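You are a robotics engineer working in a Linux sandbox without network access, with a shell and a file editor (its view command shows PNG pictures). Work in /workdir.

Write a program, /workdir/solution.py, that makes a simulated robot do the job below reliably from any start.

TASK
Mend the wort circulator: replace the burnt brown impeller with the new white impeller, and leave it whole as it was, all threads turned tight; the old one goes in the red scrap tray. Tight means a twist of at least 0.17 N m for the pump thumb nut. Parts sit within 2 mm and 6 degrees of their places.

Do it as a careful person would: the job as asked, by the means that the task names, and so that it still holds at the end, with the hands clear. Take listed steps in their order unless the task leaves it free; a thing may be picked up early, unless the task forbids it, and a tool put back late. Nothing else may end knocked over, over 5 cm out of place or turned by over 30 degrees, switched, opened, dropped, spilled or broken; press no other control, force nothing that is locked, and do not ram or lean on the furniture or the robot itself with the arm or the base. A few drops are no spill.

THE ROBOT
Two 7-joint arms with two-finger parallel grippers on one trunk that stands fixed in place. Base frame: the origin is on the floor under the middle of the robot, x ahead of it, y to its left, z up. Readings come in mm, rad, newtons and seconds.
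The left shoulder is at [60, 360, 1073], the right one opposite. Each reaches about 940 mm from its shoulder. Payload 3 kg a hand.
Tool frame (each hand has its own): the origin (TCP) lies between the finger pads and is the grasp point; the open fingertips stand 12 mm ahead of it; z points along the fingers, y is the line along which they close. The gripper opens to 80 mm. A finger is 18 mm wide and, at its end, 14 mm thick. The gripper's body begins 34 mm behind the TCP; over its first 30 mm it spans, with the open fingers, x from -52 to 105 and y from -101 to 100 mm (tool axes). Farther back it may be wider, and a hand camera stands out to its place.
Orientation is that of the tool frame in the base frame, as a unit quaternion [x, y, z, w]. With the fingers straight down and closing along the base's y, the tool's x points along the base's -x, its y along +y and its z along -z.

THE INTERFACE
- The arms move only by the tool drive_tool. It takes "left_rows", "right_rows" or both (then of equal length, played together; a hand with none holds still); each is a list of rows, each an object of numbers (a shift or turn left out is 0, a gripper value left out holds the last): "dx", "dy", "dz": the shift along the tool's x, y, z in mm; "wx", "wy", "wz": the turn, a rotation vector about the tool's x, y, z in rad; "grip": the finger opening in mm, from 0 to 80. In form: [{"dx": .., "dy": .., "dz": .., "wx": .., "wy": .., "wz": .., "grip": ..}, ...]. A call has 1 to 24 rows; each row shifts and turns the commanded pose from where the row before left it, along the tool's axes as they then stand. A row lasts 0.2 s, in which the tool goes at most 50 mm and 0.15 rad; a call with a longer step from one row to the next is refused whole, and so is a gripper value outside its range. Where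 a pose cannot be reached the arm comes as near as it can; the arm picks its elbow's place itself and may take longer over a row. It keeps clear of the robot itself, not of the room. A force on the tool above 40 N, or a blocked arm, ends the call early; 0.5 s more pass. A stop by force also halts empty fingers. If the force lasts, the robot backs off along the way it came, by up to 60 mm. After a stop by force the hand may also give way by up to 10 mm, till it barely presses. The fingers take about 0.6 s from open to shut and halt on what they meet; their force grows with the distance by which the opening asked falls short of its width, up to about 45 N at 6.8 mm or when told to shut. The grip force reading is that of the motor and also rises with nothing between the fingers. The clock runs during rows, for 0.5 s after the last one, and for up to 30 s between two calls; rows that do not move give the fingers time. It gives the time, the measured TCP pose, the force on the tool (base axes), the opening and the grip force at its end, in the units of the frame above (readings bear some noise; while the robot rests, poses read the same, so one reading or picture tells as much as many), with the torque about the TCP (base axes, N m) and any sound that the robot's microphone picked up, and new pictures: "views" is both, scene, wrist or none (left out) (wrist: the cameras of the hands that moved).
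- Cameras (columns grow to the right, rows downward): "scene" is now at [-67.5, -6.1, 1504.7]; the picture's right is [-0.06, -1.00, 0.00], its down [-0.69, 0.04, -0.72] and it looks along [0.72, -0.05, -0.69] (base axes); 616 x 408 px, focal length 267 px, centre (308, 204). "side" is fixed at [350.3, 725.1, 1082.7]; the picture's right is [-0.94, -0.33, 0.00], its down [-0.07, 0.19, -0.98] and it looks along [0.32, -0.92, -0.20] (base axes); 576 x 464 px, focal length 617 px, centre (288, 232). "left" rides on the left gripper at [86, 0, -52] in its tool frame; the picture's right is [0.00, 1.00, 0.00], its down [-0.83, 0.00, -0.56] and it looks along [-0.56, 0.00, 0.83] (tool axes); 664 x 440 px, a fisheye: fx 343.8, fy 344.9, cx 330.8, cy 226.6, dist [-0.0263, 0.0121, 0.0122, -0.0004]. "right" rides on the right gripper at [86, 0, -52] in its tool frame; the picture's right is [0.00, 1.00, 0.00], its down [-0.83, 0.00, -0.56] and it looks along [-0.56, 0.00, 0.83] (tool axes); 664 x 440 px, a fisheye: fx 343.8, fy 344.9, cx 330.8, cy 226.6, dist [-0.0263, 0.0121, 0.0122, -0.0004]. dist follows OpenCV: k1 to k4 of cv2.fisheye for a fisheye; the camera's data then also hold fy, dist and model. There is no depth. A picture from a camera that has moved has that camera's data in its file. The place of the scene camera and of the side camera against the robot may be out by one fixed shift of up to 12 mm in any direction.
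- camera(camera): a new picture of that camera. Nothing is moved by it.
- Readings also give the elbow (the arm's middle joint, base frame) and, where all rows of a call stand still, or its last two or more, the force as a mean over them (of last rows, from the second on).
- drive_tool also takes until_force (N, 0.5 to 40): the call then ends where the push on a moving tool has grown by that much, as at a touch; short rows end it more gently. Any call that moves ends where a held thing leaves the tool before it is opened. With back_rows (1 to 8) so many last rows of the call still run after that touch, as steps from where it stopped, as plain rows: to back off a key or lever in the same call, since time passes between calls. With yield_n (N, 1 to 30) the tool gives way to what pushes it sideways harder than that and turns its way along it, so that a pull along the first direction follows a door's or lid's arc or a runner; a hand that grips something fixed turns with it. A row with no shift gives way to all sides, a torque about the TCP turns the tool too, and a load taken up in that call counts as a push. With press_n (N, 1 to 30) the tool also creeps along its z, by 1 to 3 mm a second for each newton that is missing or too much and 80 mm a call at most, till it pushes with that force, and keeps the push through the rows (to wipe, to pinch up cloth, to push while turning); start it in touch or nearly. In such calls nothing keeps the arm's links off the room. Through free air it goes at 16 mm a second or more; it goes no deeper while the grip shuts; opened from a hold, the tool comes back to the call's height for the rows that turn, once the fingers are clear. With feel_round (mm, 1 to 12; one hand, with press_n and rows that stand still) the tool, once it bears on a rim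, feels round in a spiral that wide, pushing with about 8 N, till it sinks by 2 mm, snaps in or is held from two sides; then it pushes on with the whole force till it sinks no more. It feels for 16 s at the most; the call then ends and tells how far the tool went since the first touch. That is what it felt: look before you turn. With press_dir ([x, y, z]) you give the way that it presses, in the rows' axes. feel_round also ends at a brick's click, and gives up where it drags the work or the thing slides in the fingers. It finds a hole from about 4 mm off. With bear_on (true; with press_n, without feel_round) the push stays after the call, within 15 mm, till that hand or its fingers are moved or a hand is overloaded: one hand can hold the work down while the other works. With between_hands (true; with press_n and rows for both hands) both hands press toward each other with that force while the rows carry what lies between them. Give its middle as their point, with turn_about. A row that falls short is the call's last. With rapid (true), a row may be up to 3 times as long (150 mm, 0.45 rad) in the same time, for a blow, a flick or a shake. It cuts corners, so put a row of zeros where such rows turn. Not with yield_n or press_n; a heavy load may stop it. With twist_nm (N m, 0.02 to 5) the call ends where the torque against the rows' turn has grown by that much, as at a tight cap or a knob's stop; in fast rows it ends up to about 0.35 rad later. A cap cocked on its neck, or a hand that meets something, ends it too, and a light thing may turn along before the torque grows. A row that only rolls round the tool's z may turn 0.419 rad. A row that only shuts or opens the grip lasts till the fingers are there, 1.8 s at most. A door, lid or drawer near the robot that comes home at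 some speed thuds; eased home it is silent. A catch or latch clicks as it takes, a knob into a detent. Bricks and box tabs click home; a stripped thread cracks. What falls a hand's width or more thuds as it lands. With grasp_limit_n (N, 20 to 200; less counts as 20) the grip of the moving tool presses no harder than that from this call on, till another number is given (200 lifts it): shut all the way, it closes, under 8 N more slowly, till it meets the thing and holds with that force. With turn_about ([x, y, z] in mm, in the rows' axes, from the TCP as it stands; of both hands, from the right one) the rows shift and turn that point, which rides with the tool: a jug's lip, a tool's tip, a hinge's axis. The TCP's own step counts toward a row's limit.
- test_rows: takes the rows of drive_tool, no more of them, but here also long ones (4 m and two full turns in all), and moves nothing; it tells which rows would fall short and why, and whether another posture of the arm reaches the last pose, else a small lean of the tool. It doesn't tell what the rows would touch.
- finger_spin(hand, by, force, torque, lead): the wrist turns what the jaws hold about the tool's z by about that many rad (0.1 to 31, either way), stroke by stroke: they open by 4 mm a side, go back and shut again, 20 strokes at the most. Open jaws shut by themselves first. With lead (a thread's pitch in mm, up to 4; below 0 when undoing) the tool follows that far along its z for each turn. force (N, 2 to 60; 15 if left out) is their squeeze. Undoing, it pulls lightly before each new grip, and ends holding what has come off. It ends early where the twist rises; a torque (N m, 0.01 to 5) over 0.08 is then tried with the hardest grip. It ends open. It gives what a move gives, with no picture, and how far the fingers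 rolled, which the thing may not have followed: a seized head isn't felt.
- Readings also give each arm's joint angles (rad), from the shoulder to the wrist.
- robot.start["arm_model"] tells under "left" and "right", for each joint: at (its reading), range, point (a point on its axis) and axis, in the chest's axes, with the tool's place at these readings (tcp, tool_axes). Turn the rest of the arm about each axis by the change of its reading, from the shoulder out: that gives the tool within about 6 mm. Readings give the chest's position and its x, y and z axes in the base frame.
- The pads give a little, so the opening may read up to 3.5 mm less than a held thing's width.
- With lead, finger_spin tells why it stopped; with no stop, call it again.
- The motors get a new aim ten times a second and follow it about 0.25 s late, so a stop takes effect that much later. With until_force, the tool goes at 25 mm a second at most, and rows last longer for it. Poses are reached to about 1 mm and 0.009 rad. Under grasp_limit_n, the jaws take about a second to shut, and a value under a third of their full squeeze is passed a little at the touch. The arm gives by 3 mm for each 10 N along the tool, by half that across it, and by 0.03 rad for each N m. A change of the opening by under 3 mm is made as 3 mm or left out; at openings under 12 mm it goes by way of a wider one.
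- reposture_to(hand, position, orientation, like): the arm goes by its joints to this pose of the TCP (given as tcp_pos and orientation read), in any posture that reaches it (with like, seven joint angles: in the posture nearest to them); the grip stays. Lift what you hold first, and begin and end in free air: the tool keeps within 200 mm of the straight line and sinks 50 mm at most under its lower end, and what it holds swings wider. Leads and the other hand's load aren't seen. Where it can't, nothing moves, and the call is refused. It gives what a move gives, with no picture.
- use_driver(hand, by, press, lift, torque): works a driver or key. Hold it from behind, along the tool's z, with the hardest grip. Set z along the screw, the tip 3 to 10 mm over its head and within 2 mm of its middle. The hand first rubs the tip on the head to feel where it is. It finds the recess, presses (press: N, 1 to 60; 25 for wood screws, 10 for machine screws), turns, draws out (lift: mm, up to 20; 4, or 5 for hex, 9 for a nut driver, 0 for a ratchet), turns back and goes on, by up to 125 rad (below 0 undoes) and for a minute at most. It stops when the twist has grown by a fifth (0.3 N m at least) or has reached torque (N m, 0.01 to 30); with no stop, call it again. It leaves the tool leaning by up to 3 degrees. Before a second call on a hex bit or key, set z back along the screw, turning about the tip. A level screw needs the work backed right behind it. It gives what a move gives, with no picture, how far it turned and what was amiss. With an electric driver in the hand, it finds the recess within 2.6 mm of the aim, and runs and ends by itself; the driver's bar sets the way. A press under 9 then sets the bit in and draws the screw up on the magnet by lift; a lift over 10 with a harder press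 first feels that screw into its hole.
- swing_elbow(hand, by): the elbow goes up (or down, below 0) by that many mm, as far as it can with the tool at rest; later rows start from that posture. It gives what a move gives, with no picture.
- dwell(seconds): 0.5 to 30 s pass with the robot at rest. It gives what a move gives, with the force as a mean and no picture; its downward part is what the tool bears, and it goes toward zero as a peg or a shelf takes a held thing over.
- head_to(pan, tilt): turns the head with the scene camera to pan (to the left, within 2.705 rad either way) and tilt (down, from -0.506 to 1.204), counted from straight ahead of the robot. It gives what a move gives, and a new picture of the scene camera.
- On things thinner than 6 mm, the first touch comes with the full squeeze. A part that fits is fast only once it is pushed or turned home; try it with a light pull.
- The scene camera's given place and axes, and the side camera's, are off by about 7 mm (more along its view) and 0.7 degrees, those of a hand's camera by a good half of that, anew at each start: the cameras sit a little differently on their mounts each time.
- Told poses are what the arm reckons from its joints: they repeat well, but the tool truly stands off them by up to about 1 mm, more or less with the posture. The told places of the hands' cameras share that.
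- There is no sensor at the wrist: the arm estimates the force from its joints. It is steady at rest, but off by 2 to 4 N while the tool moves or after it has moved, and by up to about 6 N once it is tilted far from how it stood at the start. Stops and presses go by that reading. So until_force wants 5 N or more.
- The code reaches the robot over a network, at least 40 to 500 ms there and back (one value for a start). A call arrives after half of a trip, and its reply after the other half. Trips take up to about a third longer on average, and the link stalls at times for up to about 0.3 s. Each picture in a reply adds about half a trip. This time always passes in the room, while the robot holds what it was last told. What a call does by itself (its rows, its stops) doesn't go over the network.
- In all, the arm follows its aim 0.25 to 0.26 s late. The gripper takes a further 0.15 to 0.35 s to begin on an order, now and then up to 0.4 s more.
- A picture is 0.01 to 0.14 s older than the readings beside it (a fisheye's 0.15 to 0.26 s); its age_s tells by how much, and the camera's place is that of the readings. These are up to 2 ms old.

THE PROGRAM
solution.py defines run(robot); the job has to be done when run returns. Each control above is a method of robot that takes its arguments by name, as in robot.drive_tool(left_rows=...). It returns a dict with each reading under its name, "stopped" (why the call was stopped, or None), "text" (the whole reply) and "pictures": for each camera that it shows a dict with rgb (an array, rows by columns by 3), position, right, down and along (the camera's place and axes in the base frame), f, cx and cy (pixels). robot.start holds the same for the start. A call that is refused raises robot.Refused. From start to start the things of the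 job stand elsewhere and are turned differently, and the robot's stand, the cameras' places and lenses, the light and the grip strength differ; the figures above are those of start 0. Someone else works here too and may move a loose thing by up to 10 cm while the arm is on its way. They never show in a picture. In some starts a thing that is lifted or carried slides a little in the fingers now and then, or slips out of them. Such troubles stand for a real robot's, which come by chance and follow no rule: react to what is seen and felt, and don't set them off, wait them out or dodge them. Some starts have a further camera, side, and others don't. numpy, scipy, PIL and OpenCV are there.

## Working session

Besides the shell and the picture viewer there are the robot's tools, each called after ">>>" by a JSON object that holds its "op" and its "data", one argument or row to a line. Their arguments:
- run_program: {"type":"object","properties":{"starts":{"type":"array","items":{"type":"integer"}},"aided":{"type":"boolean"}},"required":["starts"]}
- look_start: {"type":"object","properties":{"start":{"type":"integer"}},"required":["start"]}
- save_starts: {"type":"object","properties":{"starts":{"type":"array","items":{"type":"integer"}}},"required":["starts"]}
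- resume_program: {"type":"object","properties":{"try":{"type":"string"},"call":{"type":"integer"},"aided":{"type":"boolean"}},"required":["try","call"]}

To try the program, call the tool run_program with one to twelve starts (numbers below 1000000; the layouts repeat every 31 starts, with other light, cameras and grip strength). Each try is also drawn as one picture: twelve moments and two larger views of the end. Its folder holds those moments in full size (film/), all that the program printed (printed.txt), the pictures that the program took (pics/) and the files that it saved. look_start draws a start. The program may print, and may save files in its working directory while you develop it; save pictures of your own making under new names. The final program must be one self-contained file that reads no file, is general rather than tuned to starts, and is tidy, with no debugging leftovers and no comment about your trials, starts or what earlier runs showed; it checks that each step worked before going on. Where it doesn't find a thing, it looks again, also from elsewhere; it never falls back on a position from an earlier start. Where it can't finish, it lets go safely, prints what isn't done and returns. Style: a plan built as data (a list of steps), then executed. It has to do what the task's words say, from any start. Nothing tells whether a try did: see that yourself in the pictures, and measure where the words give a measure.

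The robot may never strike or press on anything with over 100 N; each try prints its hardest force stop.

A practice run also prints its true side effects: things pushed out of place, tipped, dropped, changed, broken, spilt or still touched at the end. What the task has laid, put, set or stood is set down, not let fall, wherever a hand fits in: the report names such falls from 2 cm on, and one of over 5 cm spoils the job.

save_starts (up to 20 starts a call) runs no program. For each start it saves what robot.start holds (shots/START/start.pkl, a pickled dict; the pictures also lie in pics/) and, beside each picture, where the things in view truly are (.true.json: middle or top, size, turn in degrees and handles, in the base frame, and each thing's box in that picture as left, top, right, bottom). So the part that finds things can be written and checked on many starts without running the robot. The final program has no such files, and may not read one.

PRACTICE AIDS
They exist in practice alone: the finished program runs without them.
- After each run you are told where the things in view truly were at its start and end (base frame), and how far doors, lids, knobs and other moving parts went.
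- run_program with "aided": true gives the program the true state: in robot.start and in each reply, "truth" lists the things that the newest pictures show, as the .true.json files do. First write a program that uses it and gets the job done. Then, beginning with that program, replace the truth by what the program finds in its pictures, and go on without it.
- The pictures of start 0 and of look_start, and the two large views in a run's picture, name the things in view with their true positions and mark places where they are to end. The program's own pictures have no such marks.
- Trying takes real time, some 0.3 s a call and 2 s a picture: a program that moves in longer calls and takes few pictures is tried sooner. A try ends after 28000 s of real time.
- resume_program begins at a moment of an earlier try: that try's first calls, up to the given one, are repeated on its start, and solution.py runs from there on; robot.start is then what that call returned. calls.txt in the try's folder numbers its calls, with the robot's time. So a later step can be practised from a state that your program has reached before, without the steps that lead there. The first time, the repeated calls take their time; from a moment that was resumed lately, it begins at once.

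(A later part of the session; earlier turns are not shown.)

View /workdir/dev/a.png

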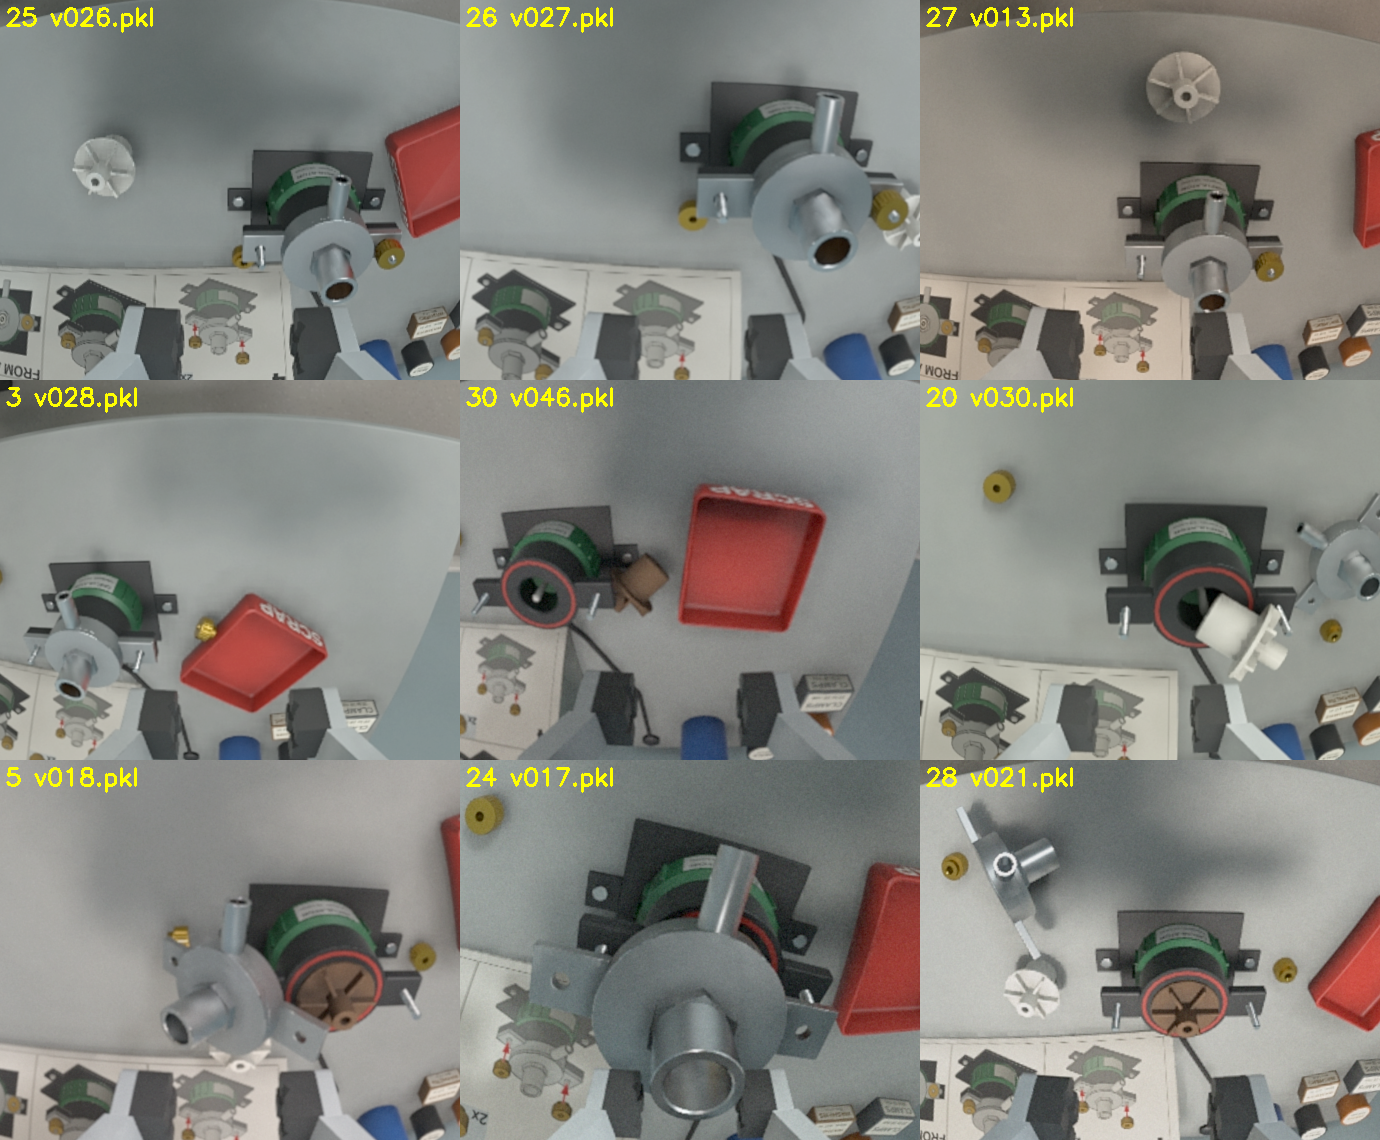

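```bash
cd /workdir && ls && wc -l src/*.py && cat build.sh && cat src/10_geometry.py src/20_things.py
```

```text
__pycache__
build.sh
dev
pics
runs
shots
solution.py
src
start0
  230 src/10_geometry.py
  150 src/20_things.py
  328 src/30_vision.py
  187 src/40_arm.py
  398 src/50_scene.py
  345 src/60_job.py
 1638 total
#!/bin/bash
# ./build.sh            final program
# ./build.sh dev [x.py] with logging hooks (and an extra dev file)
cd /workdir
if [ "$1" = dev ]; then shift; cat src/*.py dev/hooks.py "$@" > solution.py; else cat src/*.py > solution.py; fi
python3 -m py_compile solution.py && wc -l solution.py
"""Mends the wort circulator: nuts and head off, impeller changed, head and nuts on again.

Lengths are in mm and angles in rad. A pose is a 4 x 4 matrix, in the base frame unless said
otherwise. Parts are found by fitting the edges of simple solid models to the hand cameras' pictures.
"""
import contextlib
import functools
import itertools
import math
import types

import cv2
import numpy as np
from scipy.spatial.transform import Rotation


class Trouble(Exception):
    """A step cannot be finished."""


class Mishap(Trouble):
    """Something went wrong that another attempt may put right."""


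# ---------------------------------------------------------------- geometry

def shift(x=0.0, y=0.0, z=0.0):
    pose = np.eye(4)
    pose[:3, 3] = x, y, z
    return pose


def turn(x=0.0, y=0.0, z=0.0):
    """The pose that turns by this rotation vector."""
    pose = np.eye(4)
    pose[:3, :3] = cv2.Rodrigues(np.array([x, y, z], float))[0]
    return pose


def nudge(six):
    return shift(*six[:3]) @ turn(*six[3:])


def about(point, change):
    """The same change, with its turn made about a point."""
    return shift(*point) @ change @ shift(*-np.asarray(point))


def inverse(pose):
    back = np.eye(4)
    back[:3, :3] = pose[:3, :3].T
    back[:3, 3] = -pose[:3, :3].T @ pose[:3, 3]
    return back


def moved(pose, points):
    return np.asarray(points, float) @ pose[:3, :3].T + pose[:3, 3]


def rotation_between(a, b):
    """The rotation vector, in the axes of pose a, that turns it into pose b."""
    return Rotation.from_matrix(a[:3, :3].T @ b[:3, :3]).as_rotvec()


def gap(a, b):
    return float(np.linalg.norm(a[:3, 3] - b[:3, 3]))


def flat_gap(a, b):
    return float(np.linalg.norm(a[:2, 3] - b[:2, 3]))


def yaw_of(pose):
    return math.atan2(pose[1, 0], pose[0, 0])


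def tilt_of(pose):
    return math.acos(np.clip(pose[2, 2], -1, 1))


def wrapped(angle):
    return (angle + math.pi) % (2 * math.pi) - math.pi


# ---------------------------------------------------------------- solids and their edges

EDGE_STEP = 1.5
SKIN = 0.35


def spaced(low, high, step):
    return np.linspace(low, high, math.ceil((high - low) / step) + 1)


def line_samples(a, b):
    a, b = np.array(a, float), np.array(b, float)
    length = np.linalg.norm(b - a)
    count = max(1, int(length / EDGE_STEP))
    points = a + np.outer((np.arange(count) + 0.5) / count, b - a)
    return np.hstack([points, np.tile((b - a) / length, (count, 1))])


def circle_samples(radius, z):
    count = max(16, int(2 * math.pi * radius / EDGE_STEP))
    angle = (np.arange(count) + 0.5) * 2 * math.pi / count
    cos, sin = np.cos(angle), np.sin(angle)
    return np.column_stack([radius * cos, radius * sin, np.full(count, z), -sin, cos, np.zeros(count)])


def span(start, ray, low, high):
    """The stretch of each ray, as multiples of it, that lies between two bounds."""
    ray = np.where(np.abs(ray) < 1e-9, 1e-9, ray)
    a, b = (low - start) / ray, (high - start) / ray
    return np.minimum(a, b), np.maximum(a, b)


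def box_hides(points, eye, low, high):
    near, far = span(points, eye - points, low, high)
    return np.maximum(near.max(1), 0) < np.minimum(far.min(1), 1)


def box_distance(points, low, high):
    out = np.maximum(low - points, points - high)
    return np.linalg.norm(np.maximum(out, 0), axis=1) + np.minimum(out.max(1), 0)


class Rod:
    """A cylinder along the z of its place.

    `shows` names the edges to look for (foot, top, sides), `stops` what it is in the way of.
    """

    def __init__(self, radius, foot, top, shows='foot top sides', place=np.eye(4), stops='hand eye'):
        self.radius, self.foot, self.top = radius, foot, top
        self.shows, self.place, self.stops = shows, place, stops
        self.rims = [circle_samples(radius, z) for name, z in (('foot', foot), ('top', top)) if name in shows]

    def edges(self, eye):
        away = math.hypot(eye[0], eye[1])
        if 'sides' not in self.shows or away <= self.radius:
            return self.rims
        angles = math.atan2(eye[1], eye[0]) + np.array([-1, 1]) * math.acos(self.radius / away)
        return self.rims + [line_samples((x, y, self.foot), (x, y, self.top))
                            for x, y in self.radius * np.column_stack([np.cos(angles), np.sin(angles)])]

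    def hides(self, points, eye):
        ray = eye - points
        a = (ray[:, :2] ** 2).sum(1) + 1e-9
        b = (ray[:, :2] * points[:, :2]).sum(1)
        square = b * b - a * ((points[:, :2] ** 2).sum(1) - (self.radius - SKIN) ** 2)
        root = np.sqrt(np.maximum(square, 0))
        near, far = span(points[:, 2], ray[:, 2], self.foot + SKIN, self.top - SKIN)
        near, far = np.maximum(near, (-b - root) / a), np.minimum(far, (-b + root) / a)
        return (square > 0) & (np.maximum(near, 0) < np.minimum(far, 1))

    def surface(self):
        angles = np.linspace(0, 2 * math.pi, 24 if self.radius > 15 else 8, endpoint=False)
        rim = self.radius * np.column_stack([np.cos(angles), np.sin(angles)])
        return np.array([(*spot, z) for z in spaced(self.foot, self.top, max(16, self.radius)) for spot in rim])

    def distance(self, points):
        out = np.hypot(points[:, 0], points[:, 1]) - self.radius
        up = np.maximum(self.foot - points[:, 2], points[:, 2] - self.top)
        return np.hypot(np.maximum(out, 0), np.maximum(up, 0)) + np.minimum(np.maximum(out, up), 0)


class Slab:
    """A box in the axes of its place. Its edges to look for are its outline and those of its top."""

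    def __init__(self, xs, ys, zs, shows='outline top', place=np.eye(4), stops='hand eye'):
        self.bounds = np.sort(np.array([xs, ys, zs], float), axis=1)
        self.low, self.high = self.bounds.T
        self.shows, self.place, self.stops, self.lines = shows, place, stops, []
        for axes in itertools.combinations(range(3), 2) if shows else ():
            for ends in itertools.product((0, 1), repeat=2):
                start, stop = self.low.copy(), self.high.copy()
                start[list(axes)] = stop[list(axes)] = self.bounds[axes, ends]
                self.lines.append((list(zip(axes, ends)), line_samples(start, stop)))

    def edges(self, eye):
        facing = np.column_stack([eye < self.low, eye > self.high])
        return [line for faces, line in self.lines
                if facing[faces[0]] != facing[faces[1]] or ('top' in self.shows and (2, 1) in faces)]

    def hides(self, points, eye):
        return box_hides(points, eye, self.low + SKIN, self.high - SKIN)

    def surface(self):
        grid = np.array(list(itertools.product(*(spaced(*bound, 12) for bound in self.bounds))))
        return grid[self.distance(grid) > -0.01]

    def distance(self, points):
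        return box_distance(points, self.low, self.high)


def ring(radius, z, place=np.eye(4)):
    """A circle drawn on a face, such as the mouth of a hole."""
    return Rod(radius, z, z, 'top', place, stops='')


class Shape:
    """A thing made of rods and slabs. All points and eyes are given in its own axes."""

    def __init__(self, *pieces):
        self.pieces = [(piece, inverse(piece.place)) for piece in pieces]
        self.solids = [(piece, back) for piece, back in self.pieces if 'hand' in piece.stops]
        points = np.vstack([moved(piece.place, piece.surface()) for piece, _ in self.solids])
        self.low, self.high = points.min(0), points.max(0)
        self.points = points[self.distance(points) > -1]

    def outline(self, eye):
        """Points and directions of the edges that can be seen from the eye."""
        found = np.vstack([np.hstack([moved(piece.place, edge[:, :3]), edge[:, 3:] @ piece.place[:3, :3].T])
                           for piece, back in self.pieces for edge in piece.edges(moved(back, eye))])
        return found[~self.hides(found[:, :3], eye)]

    def hides(self, points, eye):
        hidden = box_hides(points, eye, self.low, self.high)
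        if hidden.any():
            hidden[hidden] = np.any([piece.hides(moved(back, points[hidden]), moved(back, eye))
                                     for piece, back in self.pieces if 'eye' in piece.stops], axis=0)
        return hidden

    def distance(self, points):
        """How far the points are from the shape: exact up to 30 mm, a lower bound beyond."""
        far = box_distance(points, self.low, self.high)
        near = far < 30
        if near.any():
            far[near] = np.min([piece.distance(moved(back, points[near])) for piece, back in self.solids], axis=0)
        return far


# ---------------------------------------------------------------- the things
# Each has its origin in the middle of its foot. The pump's outlet points along -x.

STUD_Y = 52.0
DECK = 66.0
NUT_SEAT = 72.0
THREAD_LENGTH = 6.0
TRAY_FLOOR = 4.0


def pump_pieces():
    return [Slab((-50, 50), (-55, 55), (0, 3.5), 'outline'),
            Slab((-12, 12), (-77, 77), (0, 3), 'outline'),
            Rod(40.7, 0, 34.2, 'top'),
            Rod(35.5, 34.2, DECK, 'foot sides'),
            Slab((-12.4, 12.4), (-64.8, 64.8), (56.7, DECK - 0.5), 'outline'),
            ring(30.2, DECK + 0.4), ring(32.8, DECK + 0.4),
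            *(Rod(3, DECK - 1, 91, 'sides', shift(y=y)) for y in (-STUD_Y, STUD_Y))]


def head_pieces(place=np.eye(4)):
    outlet = place @ shift(z=10.6) @ turn(y=-math.pi / 2)
    return [Rod(36, 0, 18.8, place=place),
            Slab((-13, 13), (-64.8, 64.8), (0.4, 5.8), place=place),
            *(ring(3.8, z, place @ shift(y=y)) for y in (-STUD_Y, STUD_Y) for z in (0, 5.8)), ring(29.5, 0, place),
            Rod(15.5, 0, 24, '', place),
            Rod(13.5, 18.8, 52, 'top sides', place), ring(9.7, 52, place),
            Rod(7, 30, 63.8, 'top sides', outlet), ring(4, 63.8, outlet)]


def nut_pieces(place=np.eye(4)):
    return [Rod(11.6, 5, 16, place=place), Rod(8, 0, 5.5, 'foot', place), ring(3.2, 16, place), ring(3.2, 0, place)]


@functools.lru_cache(None)
def hand_shape(opening, whole=False):
    """The gripper in the tool's axes: what hides things from its camera, or the whole of it."""
    tip = 12 if whole else 10
    pieces = [Slab((-32, 32), (-101, 101), (-46, -34), '')]
    for side in (turn(), turn(z=math.pi)):
        pad = side @ shift(y=opening / 2)
        pieces += [Slab((-9, 9), (0, 14), (-9, tip), '', pad),
                   Slab((-10, 10), (-9, 1), (-38, 0), '', pad @ shift(y=14, z=-1) @ turn(x=0.62))]
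    if whole:
        pieces += [Slab((-52, -32), (-45, 45), (-55, -44), ''), Slab((32, 85), (-22, 22), (-49, -38), ''),
                   Slab((85, 106), (-22, 22), (-96, -52), ''), Rod(75, -230, -100, ''),
                   Slab((-32, 32), (-101, 101), (-100, -99), '')]
    return Shape(*pieces)


HAND_CORNERS = np.array([(9, 0, 12), (-9, 0, 12), (85, 0, -38), (106, 0, -52), (-32, 0, -34), (-52, 0, -44)])
PUMP = Shape(*pump_pieces())
HEAD = Shape(*head_pieces())
NUT = Shape(*nut_pieces())
WHOLE_PUMP = Shape(*pump_pieces(), *head_pieces(shift(z=DECK)),
                   *nut_pieces(shift(0, STUD_Y, NUT_SEAT)), *nut_pieces(shift(0, -STUD_Y, NUT_SEAT)))
IMPELLER = Shape(Rod(16, 0, 31.5, 'foot sides'), Rod(26.8, 31.5, 33.5), Rod(25.5, 33.5, 40.6, '', stops='hand'),
                 Rod(8, 33.5, 56, 'top sides'), ring(3.5, 56))
TRAY = Shape(Slab((-54, 54), (-64, 64), (0, 29), 'outline', stops=''),
             Slab((-52, 52), (-62, 62), (0, TRAY_FLOOR), ''),
             *(Slab((-53, 53), (side * 60, side * 64), (0, 29), '') for side in (-1, 1)),
             *(Slab((side * 50, side * 54), (-63, 63), (0, 29), '') for side in (-1, 1)))

# Bounds on green over red and on blue over red, with the picture's own cast taken out.
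TINTS = {'yellow': ((0.65, 1.1), (0.0, 0.58)), 'brown': ((0.5, 0.95), (0.3, 0.84)),
         'red': ((0.0, 0.55), (0.0, 0.55)), 'plain': ((0.87, 1.35), (0.8, 1.4))}


UPRIGHT = 0, 0


class Thing:
    """A loose thing, and where it is believed to be.

    middle: height of its middle on its axis. lies: the ways in which it can lie, each a tilt and the
    side that is then down, in degrees. sways: how many degrees off balance it may be let go.
    holds: groups of places where the fingers can take it, the best first. period: the turn about its
    axis after which it looks the same, or 0 if it is round. seat: its pose on the pump.
    entry: how far above its seat it first meets the pump.
    """

    def __init__(self, name, shape, tint, middle, lies=(), sways=(), holds=(), period=0.0, seat=None, entry=0.0):
        self.name, self.shape, self.tint, self.middle = name, shape, tint, np.array([0, 0, middle], float)
        self.lies, self.sways, self.holds = (UPRIGHT, *lies), sways, holds
        self.period, self.seat, self.entry = period, seat, entry
        self.core = self.middle + 0.7 * (shape.points[::len(shape.points) // 20] - self.middle)
        self.pose, self.dropped = None, False

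    def place(self):
        return moved(self.pose, self.middle)

    def off_balance(self, lie):
        """By how many degrees it is from lying so."""
        if self.period:
            return math.degrees(math.acos(np.clip(lying(*lie)[2, :3] @ self.pose[2, :3], -1, 1)))
        return abs(math.degrees(tilt_of(self.pose)) - lie[0])

    def nearest_lie(self):
        return min(self.lies, key=self.off_balance)

    def resting(self, turned):
        """Its pose when it is turned so and rests on the plane z = 0, with its middle over the origin."""
        pose = turned @ shift(*-self.middle)
        return shift(z=-moved(pose, self.shape.points)[:, 2].min()) @ pose

    def rests(self, lie):
        """Its poses when it lies so on that plane, in steps of turn."""
        period = 2 * math.pi if lie[0] % 180 else self.period
        step = 7 / self.shape.high[:2].max()
        return [turn(z=yaw) @ self.resting(lying(*lie)) for yaw in np.arange(0, period or step, step)]


def lying(tilt, side):
    return turn(y=math.radians(tilt)) @ turn(z=-math.radians(side))


def across(width, spots, spins=(0,)):
    """Holds across a thing. A hold is a pose whose y axis joins the pads, and the width there."""
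    return [(shift(*spot) @ turn(z=math.radians(spin)), width) for spot in spots for spin in spins]


def end_to_end(length):
    return [(shift(z=length / 2) @ turn(x=sign * math.pi / 2), length) for sign in (1, -1)]


def thumb_nut(name, y):
    return Thing(name, NUT, 'yellow', 10.5, [(54, 0), (90, 0), (180, 0)], (10, 20),
                 [across(23.2, [(0, 0, 10.5)]), across(23.2, [(0, 0, 7.5)]) + end_to_end(16)],
                 seat=shift(0, y, NUT_SEAT), entry=19)


def impeller(name, tint):
    return Thing(name, IMPELLER, tint, 32, [(72, 0), (139, 0), (180, 0)], (7, 14),
                 [across(16, [(0, 0, 52)]), across(32, [(0, 0, 14)]), end_to_end(56)], seat=shift(z=36), entry=33)


def pump_head():
    holds = [across(27, [(0, 0, 37.5)], range(0, 360, 15)), across(14, [(-54, 0, 10.6)], (0, 180)),
             across(26, [(0, -55, 3), (0, 55, 3)], (90, -90))]
    return Thing('head', HEAD, 'plain', 5, [(124, 26), (124, -26), (133, 133), (133, -133), (180, 0)], (15, 30, 45),
                 holds, 2 * math.pi, seat=shift(z=DECK), entry=25)


def all_things():
    things = [thumb_nut('right nut', -STUD_Y), thumb_nut('left nut', STUD_Y), pump_head(),
              impeller('old impeller', 'brown'), impeller('new impeller', 'plain'),
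              Thing('tray', TRAY, 'red', 2, period=math.pi)]
    return {thing.name: thing for thing in things}
```

```bash
cd /workdir && cat src/30_vision.py
```

```text
# ---------------------------------------------------------------- pictures

DIRECTIONS = np.array([(math.cos(angle), math.sin(angle)) for angle in np.arange(6) * math.pi / 6])


class View:
    """One picture of a hand camera, with its edge maps and the hand's state when it was taken."""

    def __init__(self, picture, tool, opening, mount):
        self.tool, self.camera, self.fingers = tool, tool @ mount, hand_shape(round(opening))
        self.focus = np.array([picture['f'], picture['fy']], float)
        self.centre = np.array([picture['cx'], picture['cy']], float)
        self.bend = [*picture['dist'][::-1], 1]
        rgb = np.asarray(picture['rgb'], np.float32)
        self.size = np.array(rgb.shape[1::-1])
        smooth = cv2.GaussianBlur(rgb, (0, 0), 0.7)
        light = np.sqrt(cv2.GaussianBlur(rgb.mean(2), (0, 0), 4) + 10)[..., None]
        across, down = self.slopes = [cv2.Sobel(smooth, cv2.CV_32F, *order) / light for order in ((1, 0), (0, 1))]
        power = (across ** 2 + down ** 2).sum(2)
        self.grain = max(math.sqrt(np.percentile(power, 30)), 0.3)
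        self.bearing = np.dstack([(across ** 2 - down ** 2).sum(2), 2 * (across * down).sum(2)])
        self.bearing /= (power + (3 * self.grain) ** 2)[..., None]
        colour = cv2.GaussianBlur(rgb, (0, 0), 1.2) + 1
        ratios = colour[..., 1:] / colour[..., :1]
        greyish = (np.abs(np.log(ratios)) < 0.4).all(2) & (colour[..., 1] > 40)
        self.ratios = ratios / (np.median(ratios[greyish], axis=0) if greyish.any() else 1)
        self.maps = {}

    def tinted(self, tint):
        if tint not in self.maps:
            low, high = np.array(TINTS[tint]).T
            self.maps[tint] = ((self.ratios > low) & (self.ratios < high)).all(2).astype(np.float32)
        return self.maps[tint]

    def bearings(self, blur):
        """The directions of the edges as doubled angles, spread over so many pixels."""
        blur = round(2 * min(max(blur, 0.5), 6)) / 2
        if blur not in self.maps:
            self.maps[blur] = cv2.GaussianBlur(self.bearing, (0, 0), blur) * math.hypot(1, blur / 1.5)
        return self.maps[blur]

    def busy(self, points, radius):
        """The share of the picture round each point, out to this many mm, that is taken up by edges."""
        size = 2 * round(radius * self.focus[0] / np.linalg.norm(points.mean(0) - self.camera[:3, 3]) / 4) * 2 + 1
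        if ('busy', size) not in self.maps:
            edges = np.linalg.norm(self.bearings(1), axis=2) > 0.45
            self.maps['busy', size] = cv2.blur(edges.astype(np.float32), (size, size))
        return sample(self.maps['busy', size], self.pixels(points)[None])[0]

    def project(self, points):
        """Pixels of points given in the camera's axes."""
        aside = np.hypot(points[..., 0], points[..., 1]) + 1e-9
        angle = np.arctan2(aside, points[..., 2])
        reach = angle * np.polyval(self.bend, np.minimum(angle, 1.3) ** 2)
        return points[..., :2] * (reach / aside)[..., None] * self.focus + self.centre

    def pixels(self, points):
        return self.project(moved(inverse(self.camera), points))

    def rays(self, pixels):
        """Directions in the base frame along which these pixels look."""
        flat = (np.asarray(pixels, float) - self.centre) / self.focus
        angle = reach = np.hypot(flat[..., 0], flat[..., 1]) + 1e-9
        for _ in range(6):
            angle = reach / np.polyval(self.bend, np.minimum(angle, 1.3) ** 2)
        rays = np.concatenate([flat * (np.sin(angle) / reach)[..., None], np.cos(angle)[..., None]], -1)
        return rays @ self.camera[:3, :3].T

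    def inside(self, pixels, margin=6):
        within = ((pixels >= margin) & (pixels < self.size - margin)).all(-1)
        return within & (np.linalg.norm((pixels - self.centre) / self.focus, axis=-1) < 1.07)

    def shows(self, points, others=()):
        """Which of these points lie in the picture with neither the hand nor other things before them."""
        seen = self.inside(self.pixels(points))
        for shape, pose in [(self.fingers, self.tool), *others]:
            back = inverse(pose)
            seen &= ~shape.hides(moved(back, points), moved(back, self.camera[:3, 3]))
        return seen

    def outline(self, shape, pose, others=()):
        """The shape's visible edge points in its own axes, with their pixels and edge normals."""
        edges = shape.outline(moved(inverse(pose), self.camera[:3, 3]))
        edges = edges[self.shows(moved(pose, edges[:, :3]), others)]
        pixels = self.pixels(moved(pose, edges[:, :3]))
        along = self.pixels(moved(pose, edges[:, :3] + 0.1 * edges[:, 3:])) - pixels
        along /= np.linalg.norm(along, axis=1, keepdims=True) + 1e-9
        return edges[:, :3], pixels, along[:, ::-1] * (1, -1)

    def nearest_edges(self, pixels, normals, reach):
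        """How far along each normal the likeliest edge lies, and how clear it is (0 to 1)."""
        steps = np.arange(-2 * reach - 1, 2 * reach + 1.01, 0.5)
        tangents = normals[:, ::-1] * (1, -1)
        spots = pixels[:, None] + steps[None, :, None] * normals[:, None]
        slopes = [sum(sample(slope, spots + side * tangents[:, None]) for side in (-1.2, 0, 1.2)) / 3
                  for slope in self.slopes]
        across, along = (np.linalg.norm(slopes[0] * way[:, None, :1] + slopes[1] * way[:, None, 1:], axis=2)
                         for way in (normals, tangents))
        before, here, after = across[:, :-2], across[:, 1:-1], across[:, 2:]
        strength = np.maximum(here - 1.5 * along[:, 1:-1], 0) ** 2
        clear = strength / (strength + (2.5 * self.grain) ** 2) * ((here >= before) & (here > after))
        liking = clear * here ** 0.3 * np.exp(-0.5 * (steps[1:-1] / reach) ** 2)
        best = np.arange(len(pixels)), liking.argmax(1)
        curve = np.minimum(before[best] - 2 * here[best] + after[best], -1e-6)
        offset = steps[1:-1][best[1]] + 0.25 * np.clip((before[best] - after[best]) / curve, -1, 1)
        return offset, clear[best]

    def agreement(self, shape, pose, others=()):
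        """The share of the shape's outline that the picture shows, and how many points were tried.

        It is the share in the direction that fares worst, so that one long edge cannot pass for a shape.
        """
        _, pixels, normals = self.outline(shape, pose, others)
        if len(pixels) < 12:
            return 0.0, len(pixels)
        offset, clear = self.nearest_edges(pixels, normals, 1.0)
        _, cell, crowd = np.unique(pixels // 3 @ (1, 1000), return_inverse=True, return_counts=True)
        weights = (DIRECTIONS @ normals.T) ** 2 / crowd[cell]
        return float(min(weights @ (clear * np.exp(-0.5 * offset ** 2)) / weights.sum(1))), len(pixels)


def sample(image, spots):
    return cv2.remap(image, spots.astype(np.float32), None, cv2.INTER_LINEAR, borderMode=cv2.BORDER_REPLICATE)


def fit(sights, arrange, spread, reaches=(4, 3, 2, 1.5, 1, 1), others=()):
    """Fits shapes' outlines to the edges in the pictures.

    sights lists (view, shape). arrange(values) gives, for each sight, the camera's pose and the
    shape's pose. The values start at 0 and are expected to lie within their spread.
    """
    spread = np.asarray(spread, float)
    values = np.zeros(len(spread))
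    for reach in reaches:
        matches = []
        for (view, shape), (camera, pose) in zip(sights, arrange(values)):
            points, pixels, normals = view.outline(shape, view.camera @ inverse(camera) @ pose, others)
            offset, clear = view.nearest_edges(pixels, normals, reach) if len(points) else (np.zeros(0),) * 2
            matches.append((view, points, normals, (pixels * normals).sum(1) + offset, clear))

        def misses(trial):
            return np.concatenate([
                (view.project(moved(inverse(camera) @ pose, points)) * normals).sum(1) - target
                for (view, points, normals, target, _), (camera, pose) in zip(matches, arrange(trial))])

        clear = np.concatenate([match[4] for match in matches])
        miss = misses(values)
        slope = np.column_stack([(misses(values + step) - miss) * 1e3 for step in np.diag(spread) / 1e3])
        change = np.zeros(len(spread))
        for _ in range(5):
            weight = clear / (1 + ((miss + slope @ change) / (0.6 * reach)) ** 2)
            weighed = slope.T * weight
            change = -np.linalg.solve(weighed @ slope + np.eye(len(spread)), weighed @ miss + values / spread)
        values = values + change * spread
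    return values


def refine(views, shape, pose, axes, spread, others=(), reaches=(4, 3, 2, 1.5, 1, 1)):
    """The pose near the given one that fits best. spread: how far it may shift along and turn about the axes."""
    def nudged(values):
        return axes @ nudge(values) @ inverse(axes) @ pose

    sights = [(view, shape) for view in views]
    return nudged(fit(sights, lambda values: [(view.camera, nudged(values)) for view in views],
                      spread, reaches, others))


def likeness(views, thing, pose, others):
    """How well the pictures bear out the thing at this pose, from 0 to 1."""
    shares, counts = np.array([view.agreement(thing.shape, pose, others) for view in views]).T
    core = moved(pose, thing.core)
    tints = np.concatenate([sample(view.tinted(thing.tint), view.pixels(core)[None])[0][view.shows(core, others)]
                            for view in views])
    if len(tints) < 4 or tints.mean() < 0.5:
        return 0.0
    return float(shares @ counts / (counts.sum() + 6))


TILE = 48.0
TILE_STEP = 3.0
TILE_SHIFTS = np.array([(x, y, 0) for x, y in itertools.product(np.arange(-22.5, 23, TILE_STEP), repeat=2)])


def sweep(views, thing, pose, shifts, others):
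    """Slides the thing from the pose by these shifts. Gives the best score and the pose that has it."""
    core = moved(pose, thing.core)
    views = [view for view in views if view.shows(core).mean() > 0.3]
    tint = np.max([np.zeros(len(shifts))] + [
        sample(view.tinted(thing.tint), view.pixels(core + shifts[:, None])).mean(1) for view in views], axis=0)
    shifts = shifts[tint > 0.45]
    if not len(shifts):
        return 0.0, pose
    total, weight = np.zeros(len(shifts)), 0.5
    for view in views:
        points, _, normals = view.outline(thing.shape, pose, others)
        if len(points) < 20:
            continue
        keep = slice(None, None, len(points) // 70 + 1)
        (across, down), points = normals[keep].T, moved(pose, points[keep])
        bearings = view.bearings(0.4 * TILE_STEP * view.focus[0] / gap(view.camera, pose))
        found = sample(bearings, view.pixels(points + shifts[:, None]))
        total += (found[..., 0] * (across ** 2 - down ** 2) + found[..., 1] * 2 * across * down).mean(1)
        weight += 1
    return total.max() / weight, shift(*shifts[total.argmax()]) @ pose


def settle_on(views, thing, pose, others, loose=False):
    """Fits the thing near the pose, resting as it does unless loose. Gives its likeness and its pose."""
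    if loose:
        spread = 4, 4, 4, 0.08, 0.08, 0.1
    else:
        spread = (4, 4, 0.15, 0.002, 0.002, 0.1) if abs(pose[2, 2]) > 0.999 else (4, 4, 1, 0.03, 0.03, 0.15)
    pose = refine(views, thing.shape, pose, shift(*moved(pose, thing.middle)), spread, others)
    buried = any((shape.distance(moved(inverse(place) @ pose, thing.core)) < -1).mean() > 0.5
                 for shape, place in others)
    return (0.0 if buried else likeness(views, thing, pose, others)), pose


def stands_out(views, points):
    """Which points have edges all about them, in each picture that shows them."""
    shown = np.array([view.shows(points) for view in views])
    busy = np.array([view.busy(points, 25) > 0.25 for view in views])
    return shown.any(0) & (busy | ~shown).all(0)


def search(views, thing, rests, tiles, others, loose=False):
    """Tries these ways of resting on each tile, a middle and its shifts. Gives likenesses with their poses."""
    if thing.tint == 'plain':
        tiles = [(middle, shifts[stands_out(views, middle + shifts + (0, 0, 25))]) for middle, shifts in tiles]
    swept = [sweep(views, thing, shift(*middle) @ rest, shifts, others)
             for middle, shifts in tiles if len(shifts) for rest in rests]
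    swept.sort(key=lambda found: -found[0])
    return [settle_on(views, thing, pose, others, loose) for score, pose in swept[:12] if score > 0.08]


def bundle(views, shape, mount, pump, doubt):
    """The camera's place on the hand and the pump's pose that explain all these pictures together.

    doubt says by how many mm the pump's pose may be off.
    """
    def corrected(values):
        return mount @ nudge(values[:6]), pump @ shift(*values[6:9]) @ turn(z=values[9])

    def arrange(values):
        new_mount, new_pump = corrected(values)
        return [(view.tool @ new_mount, new_pump) for view in views]

    spread = 5, 5, 7, 0.01, 0.01, 0.01, doubt, doubt, doubt, doubt / 300
    return corrected(fit([(view, shape) for view in views], arrange, spread, (14, 10, 7, 5, 3, 2, 1.5, 1, 1)))


def pump_in(view):
    """Finds the whole pump by its pair of brass nuts. Gives the agreement and the pump's pose."""
    _, _, stats, middles = cv2.connectedComponentsWithStats(view.tinted('yellow').astype(np.uint8))
    blobs = [(ray / -ray[2], area) for ray, area in zip(view.rays(middles[1:]), stats[1:, cv2.CC_STAT_AREA])
             if area > 40 and ray[2] < -0.3]
    best = 0.0, None
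    for (a, area_a), (b, area_b) in itertools.combinations(blobs, 2):
        depth = 2 * STUD_Y / (np.linalg.norm(a - b) + 1e-9)
        sizes = [area / (math.pi * (12 * view.focus[0] / (depth * np.linalg.norm(ray))) ** 2)
                 for ray, area in ((a, area_a), (b, area_b))]
        if not (100 < depth < 550 and 0.25 < min(sizes) and 0.6 < max(sizes) < 1.8):
            continue
        middle = view.camera[:3, 3] + depth * (a + b) / 2 - (0, 0, NUT_SEAT + 11)
        ahead = np.array([(a - b)[1], (b - a)[0]])
        ahead *= np.sign(ahead @ middle[:2])
        pose = shift(*middle) @ turn(z=math.atan2(ahead[1], ahead[0]))
        pose = refine([view], WHOLE_PUMP, pose, pose @ shift(z=NUT_SEAT), (10, 10, 15, 0.01, 0.01, 0.1),
                      reaches=(8, 6, 4, 3, 2, 2, 1.5, 1, 1))
        share, count = view.agreement(WHOLE_PUMP, pose)
        if count > 500 and share > best[0]:
            best = share, shift(*pose[:3, 3]) @ turn(z=yaw_of(pose))
    return best


class Table:
    """A map of the table round the pump: its front edge, and where things stand that have no model."""

    CELL = 4.0
    XS, YS = np.arange(-280, 320, CELL), np.arange(-500, 440, CELL)

    def __init__(self, pump, views, known):
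        self.pump, self.back, self.z = pump, inverse(pump), pump[2, 3]
        xs, ys = np.meshgrid(self.XS, self.YS, indexing='ij')
        self.cells = moved(pump, np.dstack([xs, ys, 0 * xs]))
        flat = self.cells.reshape(-1, 3)
        covered = np.min([shape.distance(moved(inverse(pose), flat + (0, 0, 15))) for shape, pose in known], axis=0)
        seeds = (covered > 22) & (covered < 30)
        top = covered < 22
        for view in views:
            top |= self.bare_in(view, flat, seeds, known)
        top = cv2.morphologyEx(top.reshape(xs.shape).astype(np.uint8), cv2.MORPH_CLOSE, np.ones((5, 5))) > 0
        fronts = top.argmax(0)
        front = np.convolve(np.bincount(fronts[fronts > 0], minlength=3), (1, 1, 1), 'same').argmax()
        top[:front], top[front:front + 2] = True, top[front + 2]
        _, patches = cv2.connectedComponents((~top).astype(np.uint8))
        clutter = (patches > 0) & (np.bincount(patches.ravel())[patches] > 40)
        self.to_edge = self.distances(xs >= self.XS[front])
        self.to_clutter = self.distances(~clutter) - self.distances(clutter)
        self.spots = self.cells[::4, ::4][((self.to_edge > 35) & (self.to_clutter > 25) & (xs < 40))[::4, ::4]]

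    @staticmethod
    def bare_in(view, cells, seeds, known):
        """Which cells the picture shows as one plain surface with the ground round the known things."""
        edges = np.linalg.norm(view.bearings(1), axis=2) > 0.45
        plain = (~edges & (view.tinted('plain') > 0)).astype(np.uint8)
        _, regions = cv2.connectedComponents(cv2.morphologyEx(plain, cv2.MORPH_OPEN, np.ones((7, 7))), connectivity=4)
        seen = view.shows(cells, known)
        columns, rows = np.clip(view.pixels(cells).round().astype(int), 0, view.size - 1).T
        region = np.where(seen, regions[rows, columns], 0)
        votes = np.bincount(region[seeds], minlength=regions.max() + 1)
        votes[0] = 0
        return (votes > max(20, 0.15 * votes.max()))[region]

    def distances(self, mask):
        return self.CELL * cv2.distanceTransform(mask.astype(np.uint8), cv2.DIST_L2, 5)

    def look_up(self, chart, points):
        index = np.rint((moved(self.back, points)[..., :2] - (self.XS[0], self.YS[0])) / self.CELL).astype(int)
        index = np.clip(index, 0, np.array(chart.shape[:2]) - 1)
        return chart[index[..., 0], index[..., 1]]

    def clearance(self, points):
        """Room between points and the clutter, which is taken to rise steeply from its border."""
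        away = self.look_up(self.to_clutter, points)
        return np.maximum(away, 0.45 * (points[..., 2] - self.z - np.minimum(35 - 2 * away, 250)))
```

```bash
cd /workdir && cat src/40_arm.py
```

```text
# ---------------------------------------------------------------- the arms

ROW_KEYS = 'dx', 'dy', 'dz', 'wx', 'wy', 'wz'
ROWS_PER_CALL = 24
TOUCH = 7.0
FINGER_ROOM = 16.0
HOVER = 50.0
MOST_LEAN = 1.3
STRAIGHT_ELBOW = 0.45


def pointing_down(yaw, lean=0.0, roll=0.0):
    """The turn of a tool with its fingers down. A positive lean raises its camera."""
    return turn(z=yaw) @ turn(y=math.pi + lean) @ turn(x=roll)


def raised(pose, by):
    return shift(z=by) @ pose


def backed(tool, by):
    return tool @ shift(z=-by)


def lean_cost(lean):
    return 60 * lean + 200 * np.maximum(lean - 0.9, 0)


def rows_along(poses):
    return [dict(zip(ROW_KEYS, map(float, (*(inverse(a) @ b)[:3, 3], *rotation_between(a, b)))))
            for a, b in zip(poses, poses[1:])]


class Arm:
    """One arm with its hand camera. aim is the pose last commanded, load the thing in its fingers."""

    def __init__(self, robot, readings, side):
        self.robot, self.readings, self.side = robot, readings, side
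        self.outward = 1 if side == 'left' else -1
        self.shoulder = np.array(readings['chest position']) + (60, 360 * self.outward, 0)
        self.rest = shift(*self.shoulder + (320, 40 * self.outward, 57)) @ pointing_down(0)
        self.aim = self.pose()
        picture = readings['pictures'][side]
        camera = shift(*picture['position'])
        camera[:3, :3] = np.column_stack([picture['right'], picture['down'], picture['along']])
        self.mount = inverse(self.aim) @ camera
        self.calibrated = False
        self.load, self.hold, self.width = None, None, 0.0

    def reading(self, name):
        return self.readings[f'{self.side}_{name}']

    def pose(self):
        pose = shift(*self.reading('tcp_pos'))
        pose[:3, :3] = Rotation.from_quat(self.reading('orientation')).as_matrix()
        return pose

    def view(self, picture):
        return View(picture, self.pose(), self.reading('opening'), self.mount)

    def look(self):
        self.drive([{}])
        return self.view(self.robot.camera(camera=self.side)['pictures'][self.side])

    def azimuth(self, poses):
        return np.arctan2(poses[..., 1, 3] - self.shoulder[1], poses[..., 0, 3] - self.shoulder[0])

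    def wrist_turn(self, poses):
        """How far the tool is turned from facing away from the shoulder."""
        return wrapped(np.arctan2(-poses[..., 0, 1], poses[..., 1, 1]) - self.azimuth(poses))

    def spare_reach(self, poses):
        """How much farther the arm could stretch with the tool at these poses."""
        fingers = poses[..., :3, 2]
        wrist = poses[..., :3, 3] - 207 * fingers - self.shoulder
        along = (wrist * fingers).sum(-1)
        return 719 - np.hypot(np.linalg.norm(wrist - along[..., None] * fingers, axis=-1) - 88, along)

    def strain(self, poses):
        """A cost for how awkward these tool poses are, endless where they or the way up are out of reach."""
        spare = np.minimum(self.spare_reach(poses), self.spare_reach(raised(poses, 70)))
        twist, lean = np.abs(self.wrist_turn(poses)), np.arccos(np.clip(-poses[..., 2, 2], -1, 1))
        cost = 2 * np.maximum(15 - spare, 0) + 8 * twist + 40 * np.maximum(twist - 1.5, 0) + lean_cost(lean)
        return np.where((spare > 3) & (twist < 2.1) & (lean < MOST_LEAN), cost, np.inf)

    def can_reach(self, pose):
        if self.spare_reach(pose) > 15 and abs(self.wrist_turn(pose)) < 1.6 and pose[2, 2] < -0.98:
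            return True
        rows = rows_along(self.way(self.aim, pose, 120, 0.4))
        return 'every row is in reach' in self.robot.test_rows(**{f'{self.side}_rows': rows})['text']

    def within_reach(self, pose):
        """The pose, drawn toward the shoulder as far as need be."""
        azimuth = self.azimuth(pose)
        while self.spare_reach(pose) < 10:
            pose = shift(-10 * math.cos(azimuth), -10 * math.sin(azimuth)) @ pose
        return pose

    def way(self, start, end, step, angle=0.13):
        """Poses along a straight line, on which the wrist turns the way that its joint allows."""
        ends = []
        for pose in (start, end):
            yaw = self.azimuth(pose) + self.wrist_turn(pose)
            ends.append(np.array([*pose[:3, 3], yaw, *rotation_between(pointing_down(yaw), pose)]))
        change = ends[1] - ends[0]
        count = math.ceil(max(1, gap(start, end) / step, (abs(change[3]) + np.linalg.norm(change[4:])) / angle))
        return [shift(*at[:3]) @ pointing_down(at[3]) @ turn(*at[4:]) for at in np.linspace(*ends, count + 1)]

    def drive(self, rows, **options):
        """Plays the rows and tells why they were stopped, if they were. A lost load is a Mishap."""
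        for first in range(0, len(rows), ROWS_PER_CALL):
            part = rows[first:first + ROWS_PER_CALL]
            reply = self.robot.drive_tool(**{f'{self.side}_rows': part}, **options)
            self.readings.update(reply)
            for row in part:
                self.aim = self.aim @ nudge([row.get(key, 0.0) for key in ROW_KEYS])
            if reply['stopped'] or 'press_n' in options or gap(self.aim, self.pose()) > 2:
                self.aim = self.pose()
            if self.load:
                self.follow_load()
            if reply['stopped']:
                return reply['stopped']
        return None

    def follow_load(self):
        thing = self.load
        thing.pose = self.pose() @ self.hold
        if self.reading('opening') < self.width - 5:
            self.load, thing.dropped = None, True
            raise Mishap(f'the {thing.name} slipped out of the fingers')

    def move(self, *targets):
        """Goes through free air, gently if it holds something."""
        poses, pace = [self.aim], (10, 0.09) if self.load else (40, 0.13)
        for target in targets:
            if gap(poses[-1], target) > 0.05 or np.linalg.norm(rotation_between(poses[-1], target)) > 0.001:
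                poses += self.way(poses[-1], target, *pace)[1:]
        stopped = self.drive(rows_along(poses))
        if stopped:
            raise Mishap(f'the {self.side} arm was stopped: {stopped}')

    def bend_elbow(self):
        """Brings back an elbow that has gone past straight, which rows cannot do."""
        if self.reading('joint angles')[3] < STRAIGHT_ELBOW:
            self.move(raised(self.aim, 40))
            like = list(self.reading('joint angles'))
            like[1], like[3] = like[1] - 0.4, STRAIGHT_ELBOW + 0.4
            self.readings.update(self.robot.reposture_to(hand=self.side, position=self.reading('tcp_pos'),
                                                         orientation=self.reading('orientation'), like=like))
            self.aim = self.pose()

    def feel_toward(self, target, step, force=TOUCH):
        """Goes straight to the target unless it meets something, and tells whether it did."""
        return bool(self.drive(rows_along(self.way(self.aim, target, step)), until_force=force))

    def feel_upward(self, by, step, force=TOUCH):
        return self.feel_toward(raised(self.aim, by), step, force)

    def steady_at(self, target):
        """Works off what is left to the target. A small bob carries each correction past the dead band."""
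        for _ in range(3):
            pose = self.pose()
            error = np.array([*(target - pose)[:3, 3], *target[:3, :3] @ rotation_between(pose, target)])
            if np.linalg.norm(error * (1, 1, 0.4, 60, 60, 60)) < 1:
                return
            aim = about(self.aim[:3, 3], nudge(0.7 * error)) @ self.aim
            self.move(raised(aim, 2.5), aim)
        if gap(self.pose(), target) > 4:
            raise Mishap(f'the {self.side} arm falls short of where it is to go')

    def open_to(self, opening):
        self.load = None
        if abs(self.reading('opening') - opening) > 2:
            self.drive([{'grip': float(opening)}])

    def grasp(self, thing, grip, width):
        """Shuts the fingers on the thing, which centres it between them."""
        self.drive([{'grip': 0.0}, {}])
        opening = self.reading('opening')
        if not -4 < opening - width < 2.5:
            self.open_to(width + FINGER_ROOM)
            raise Mishap(f'the fingers shut to {opening:.0f} mm instead of on the {thing.name}')
        hold = inverse(self.pose()) @ thing.pose
        self.hold = shift(y=-(hold @ grip)[1, 3]) @ hold
        self.load, self.width, thing.dropped = thing, width, False
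```

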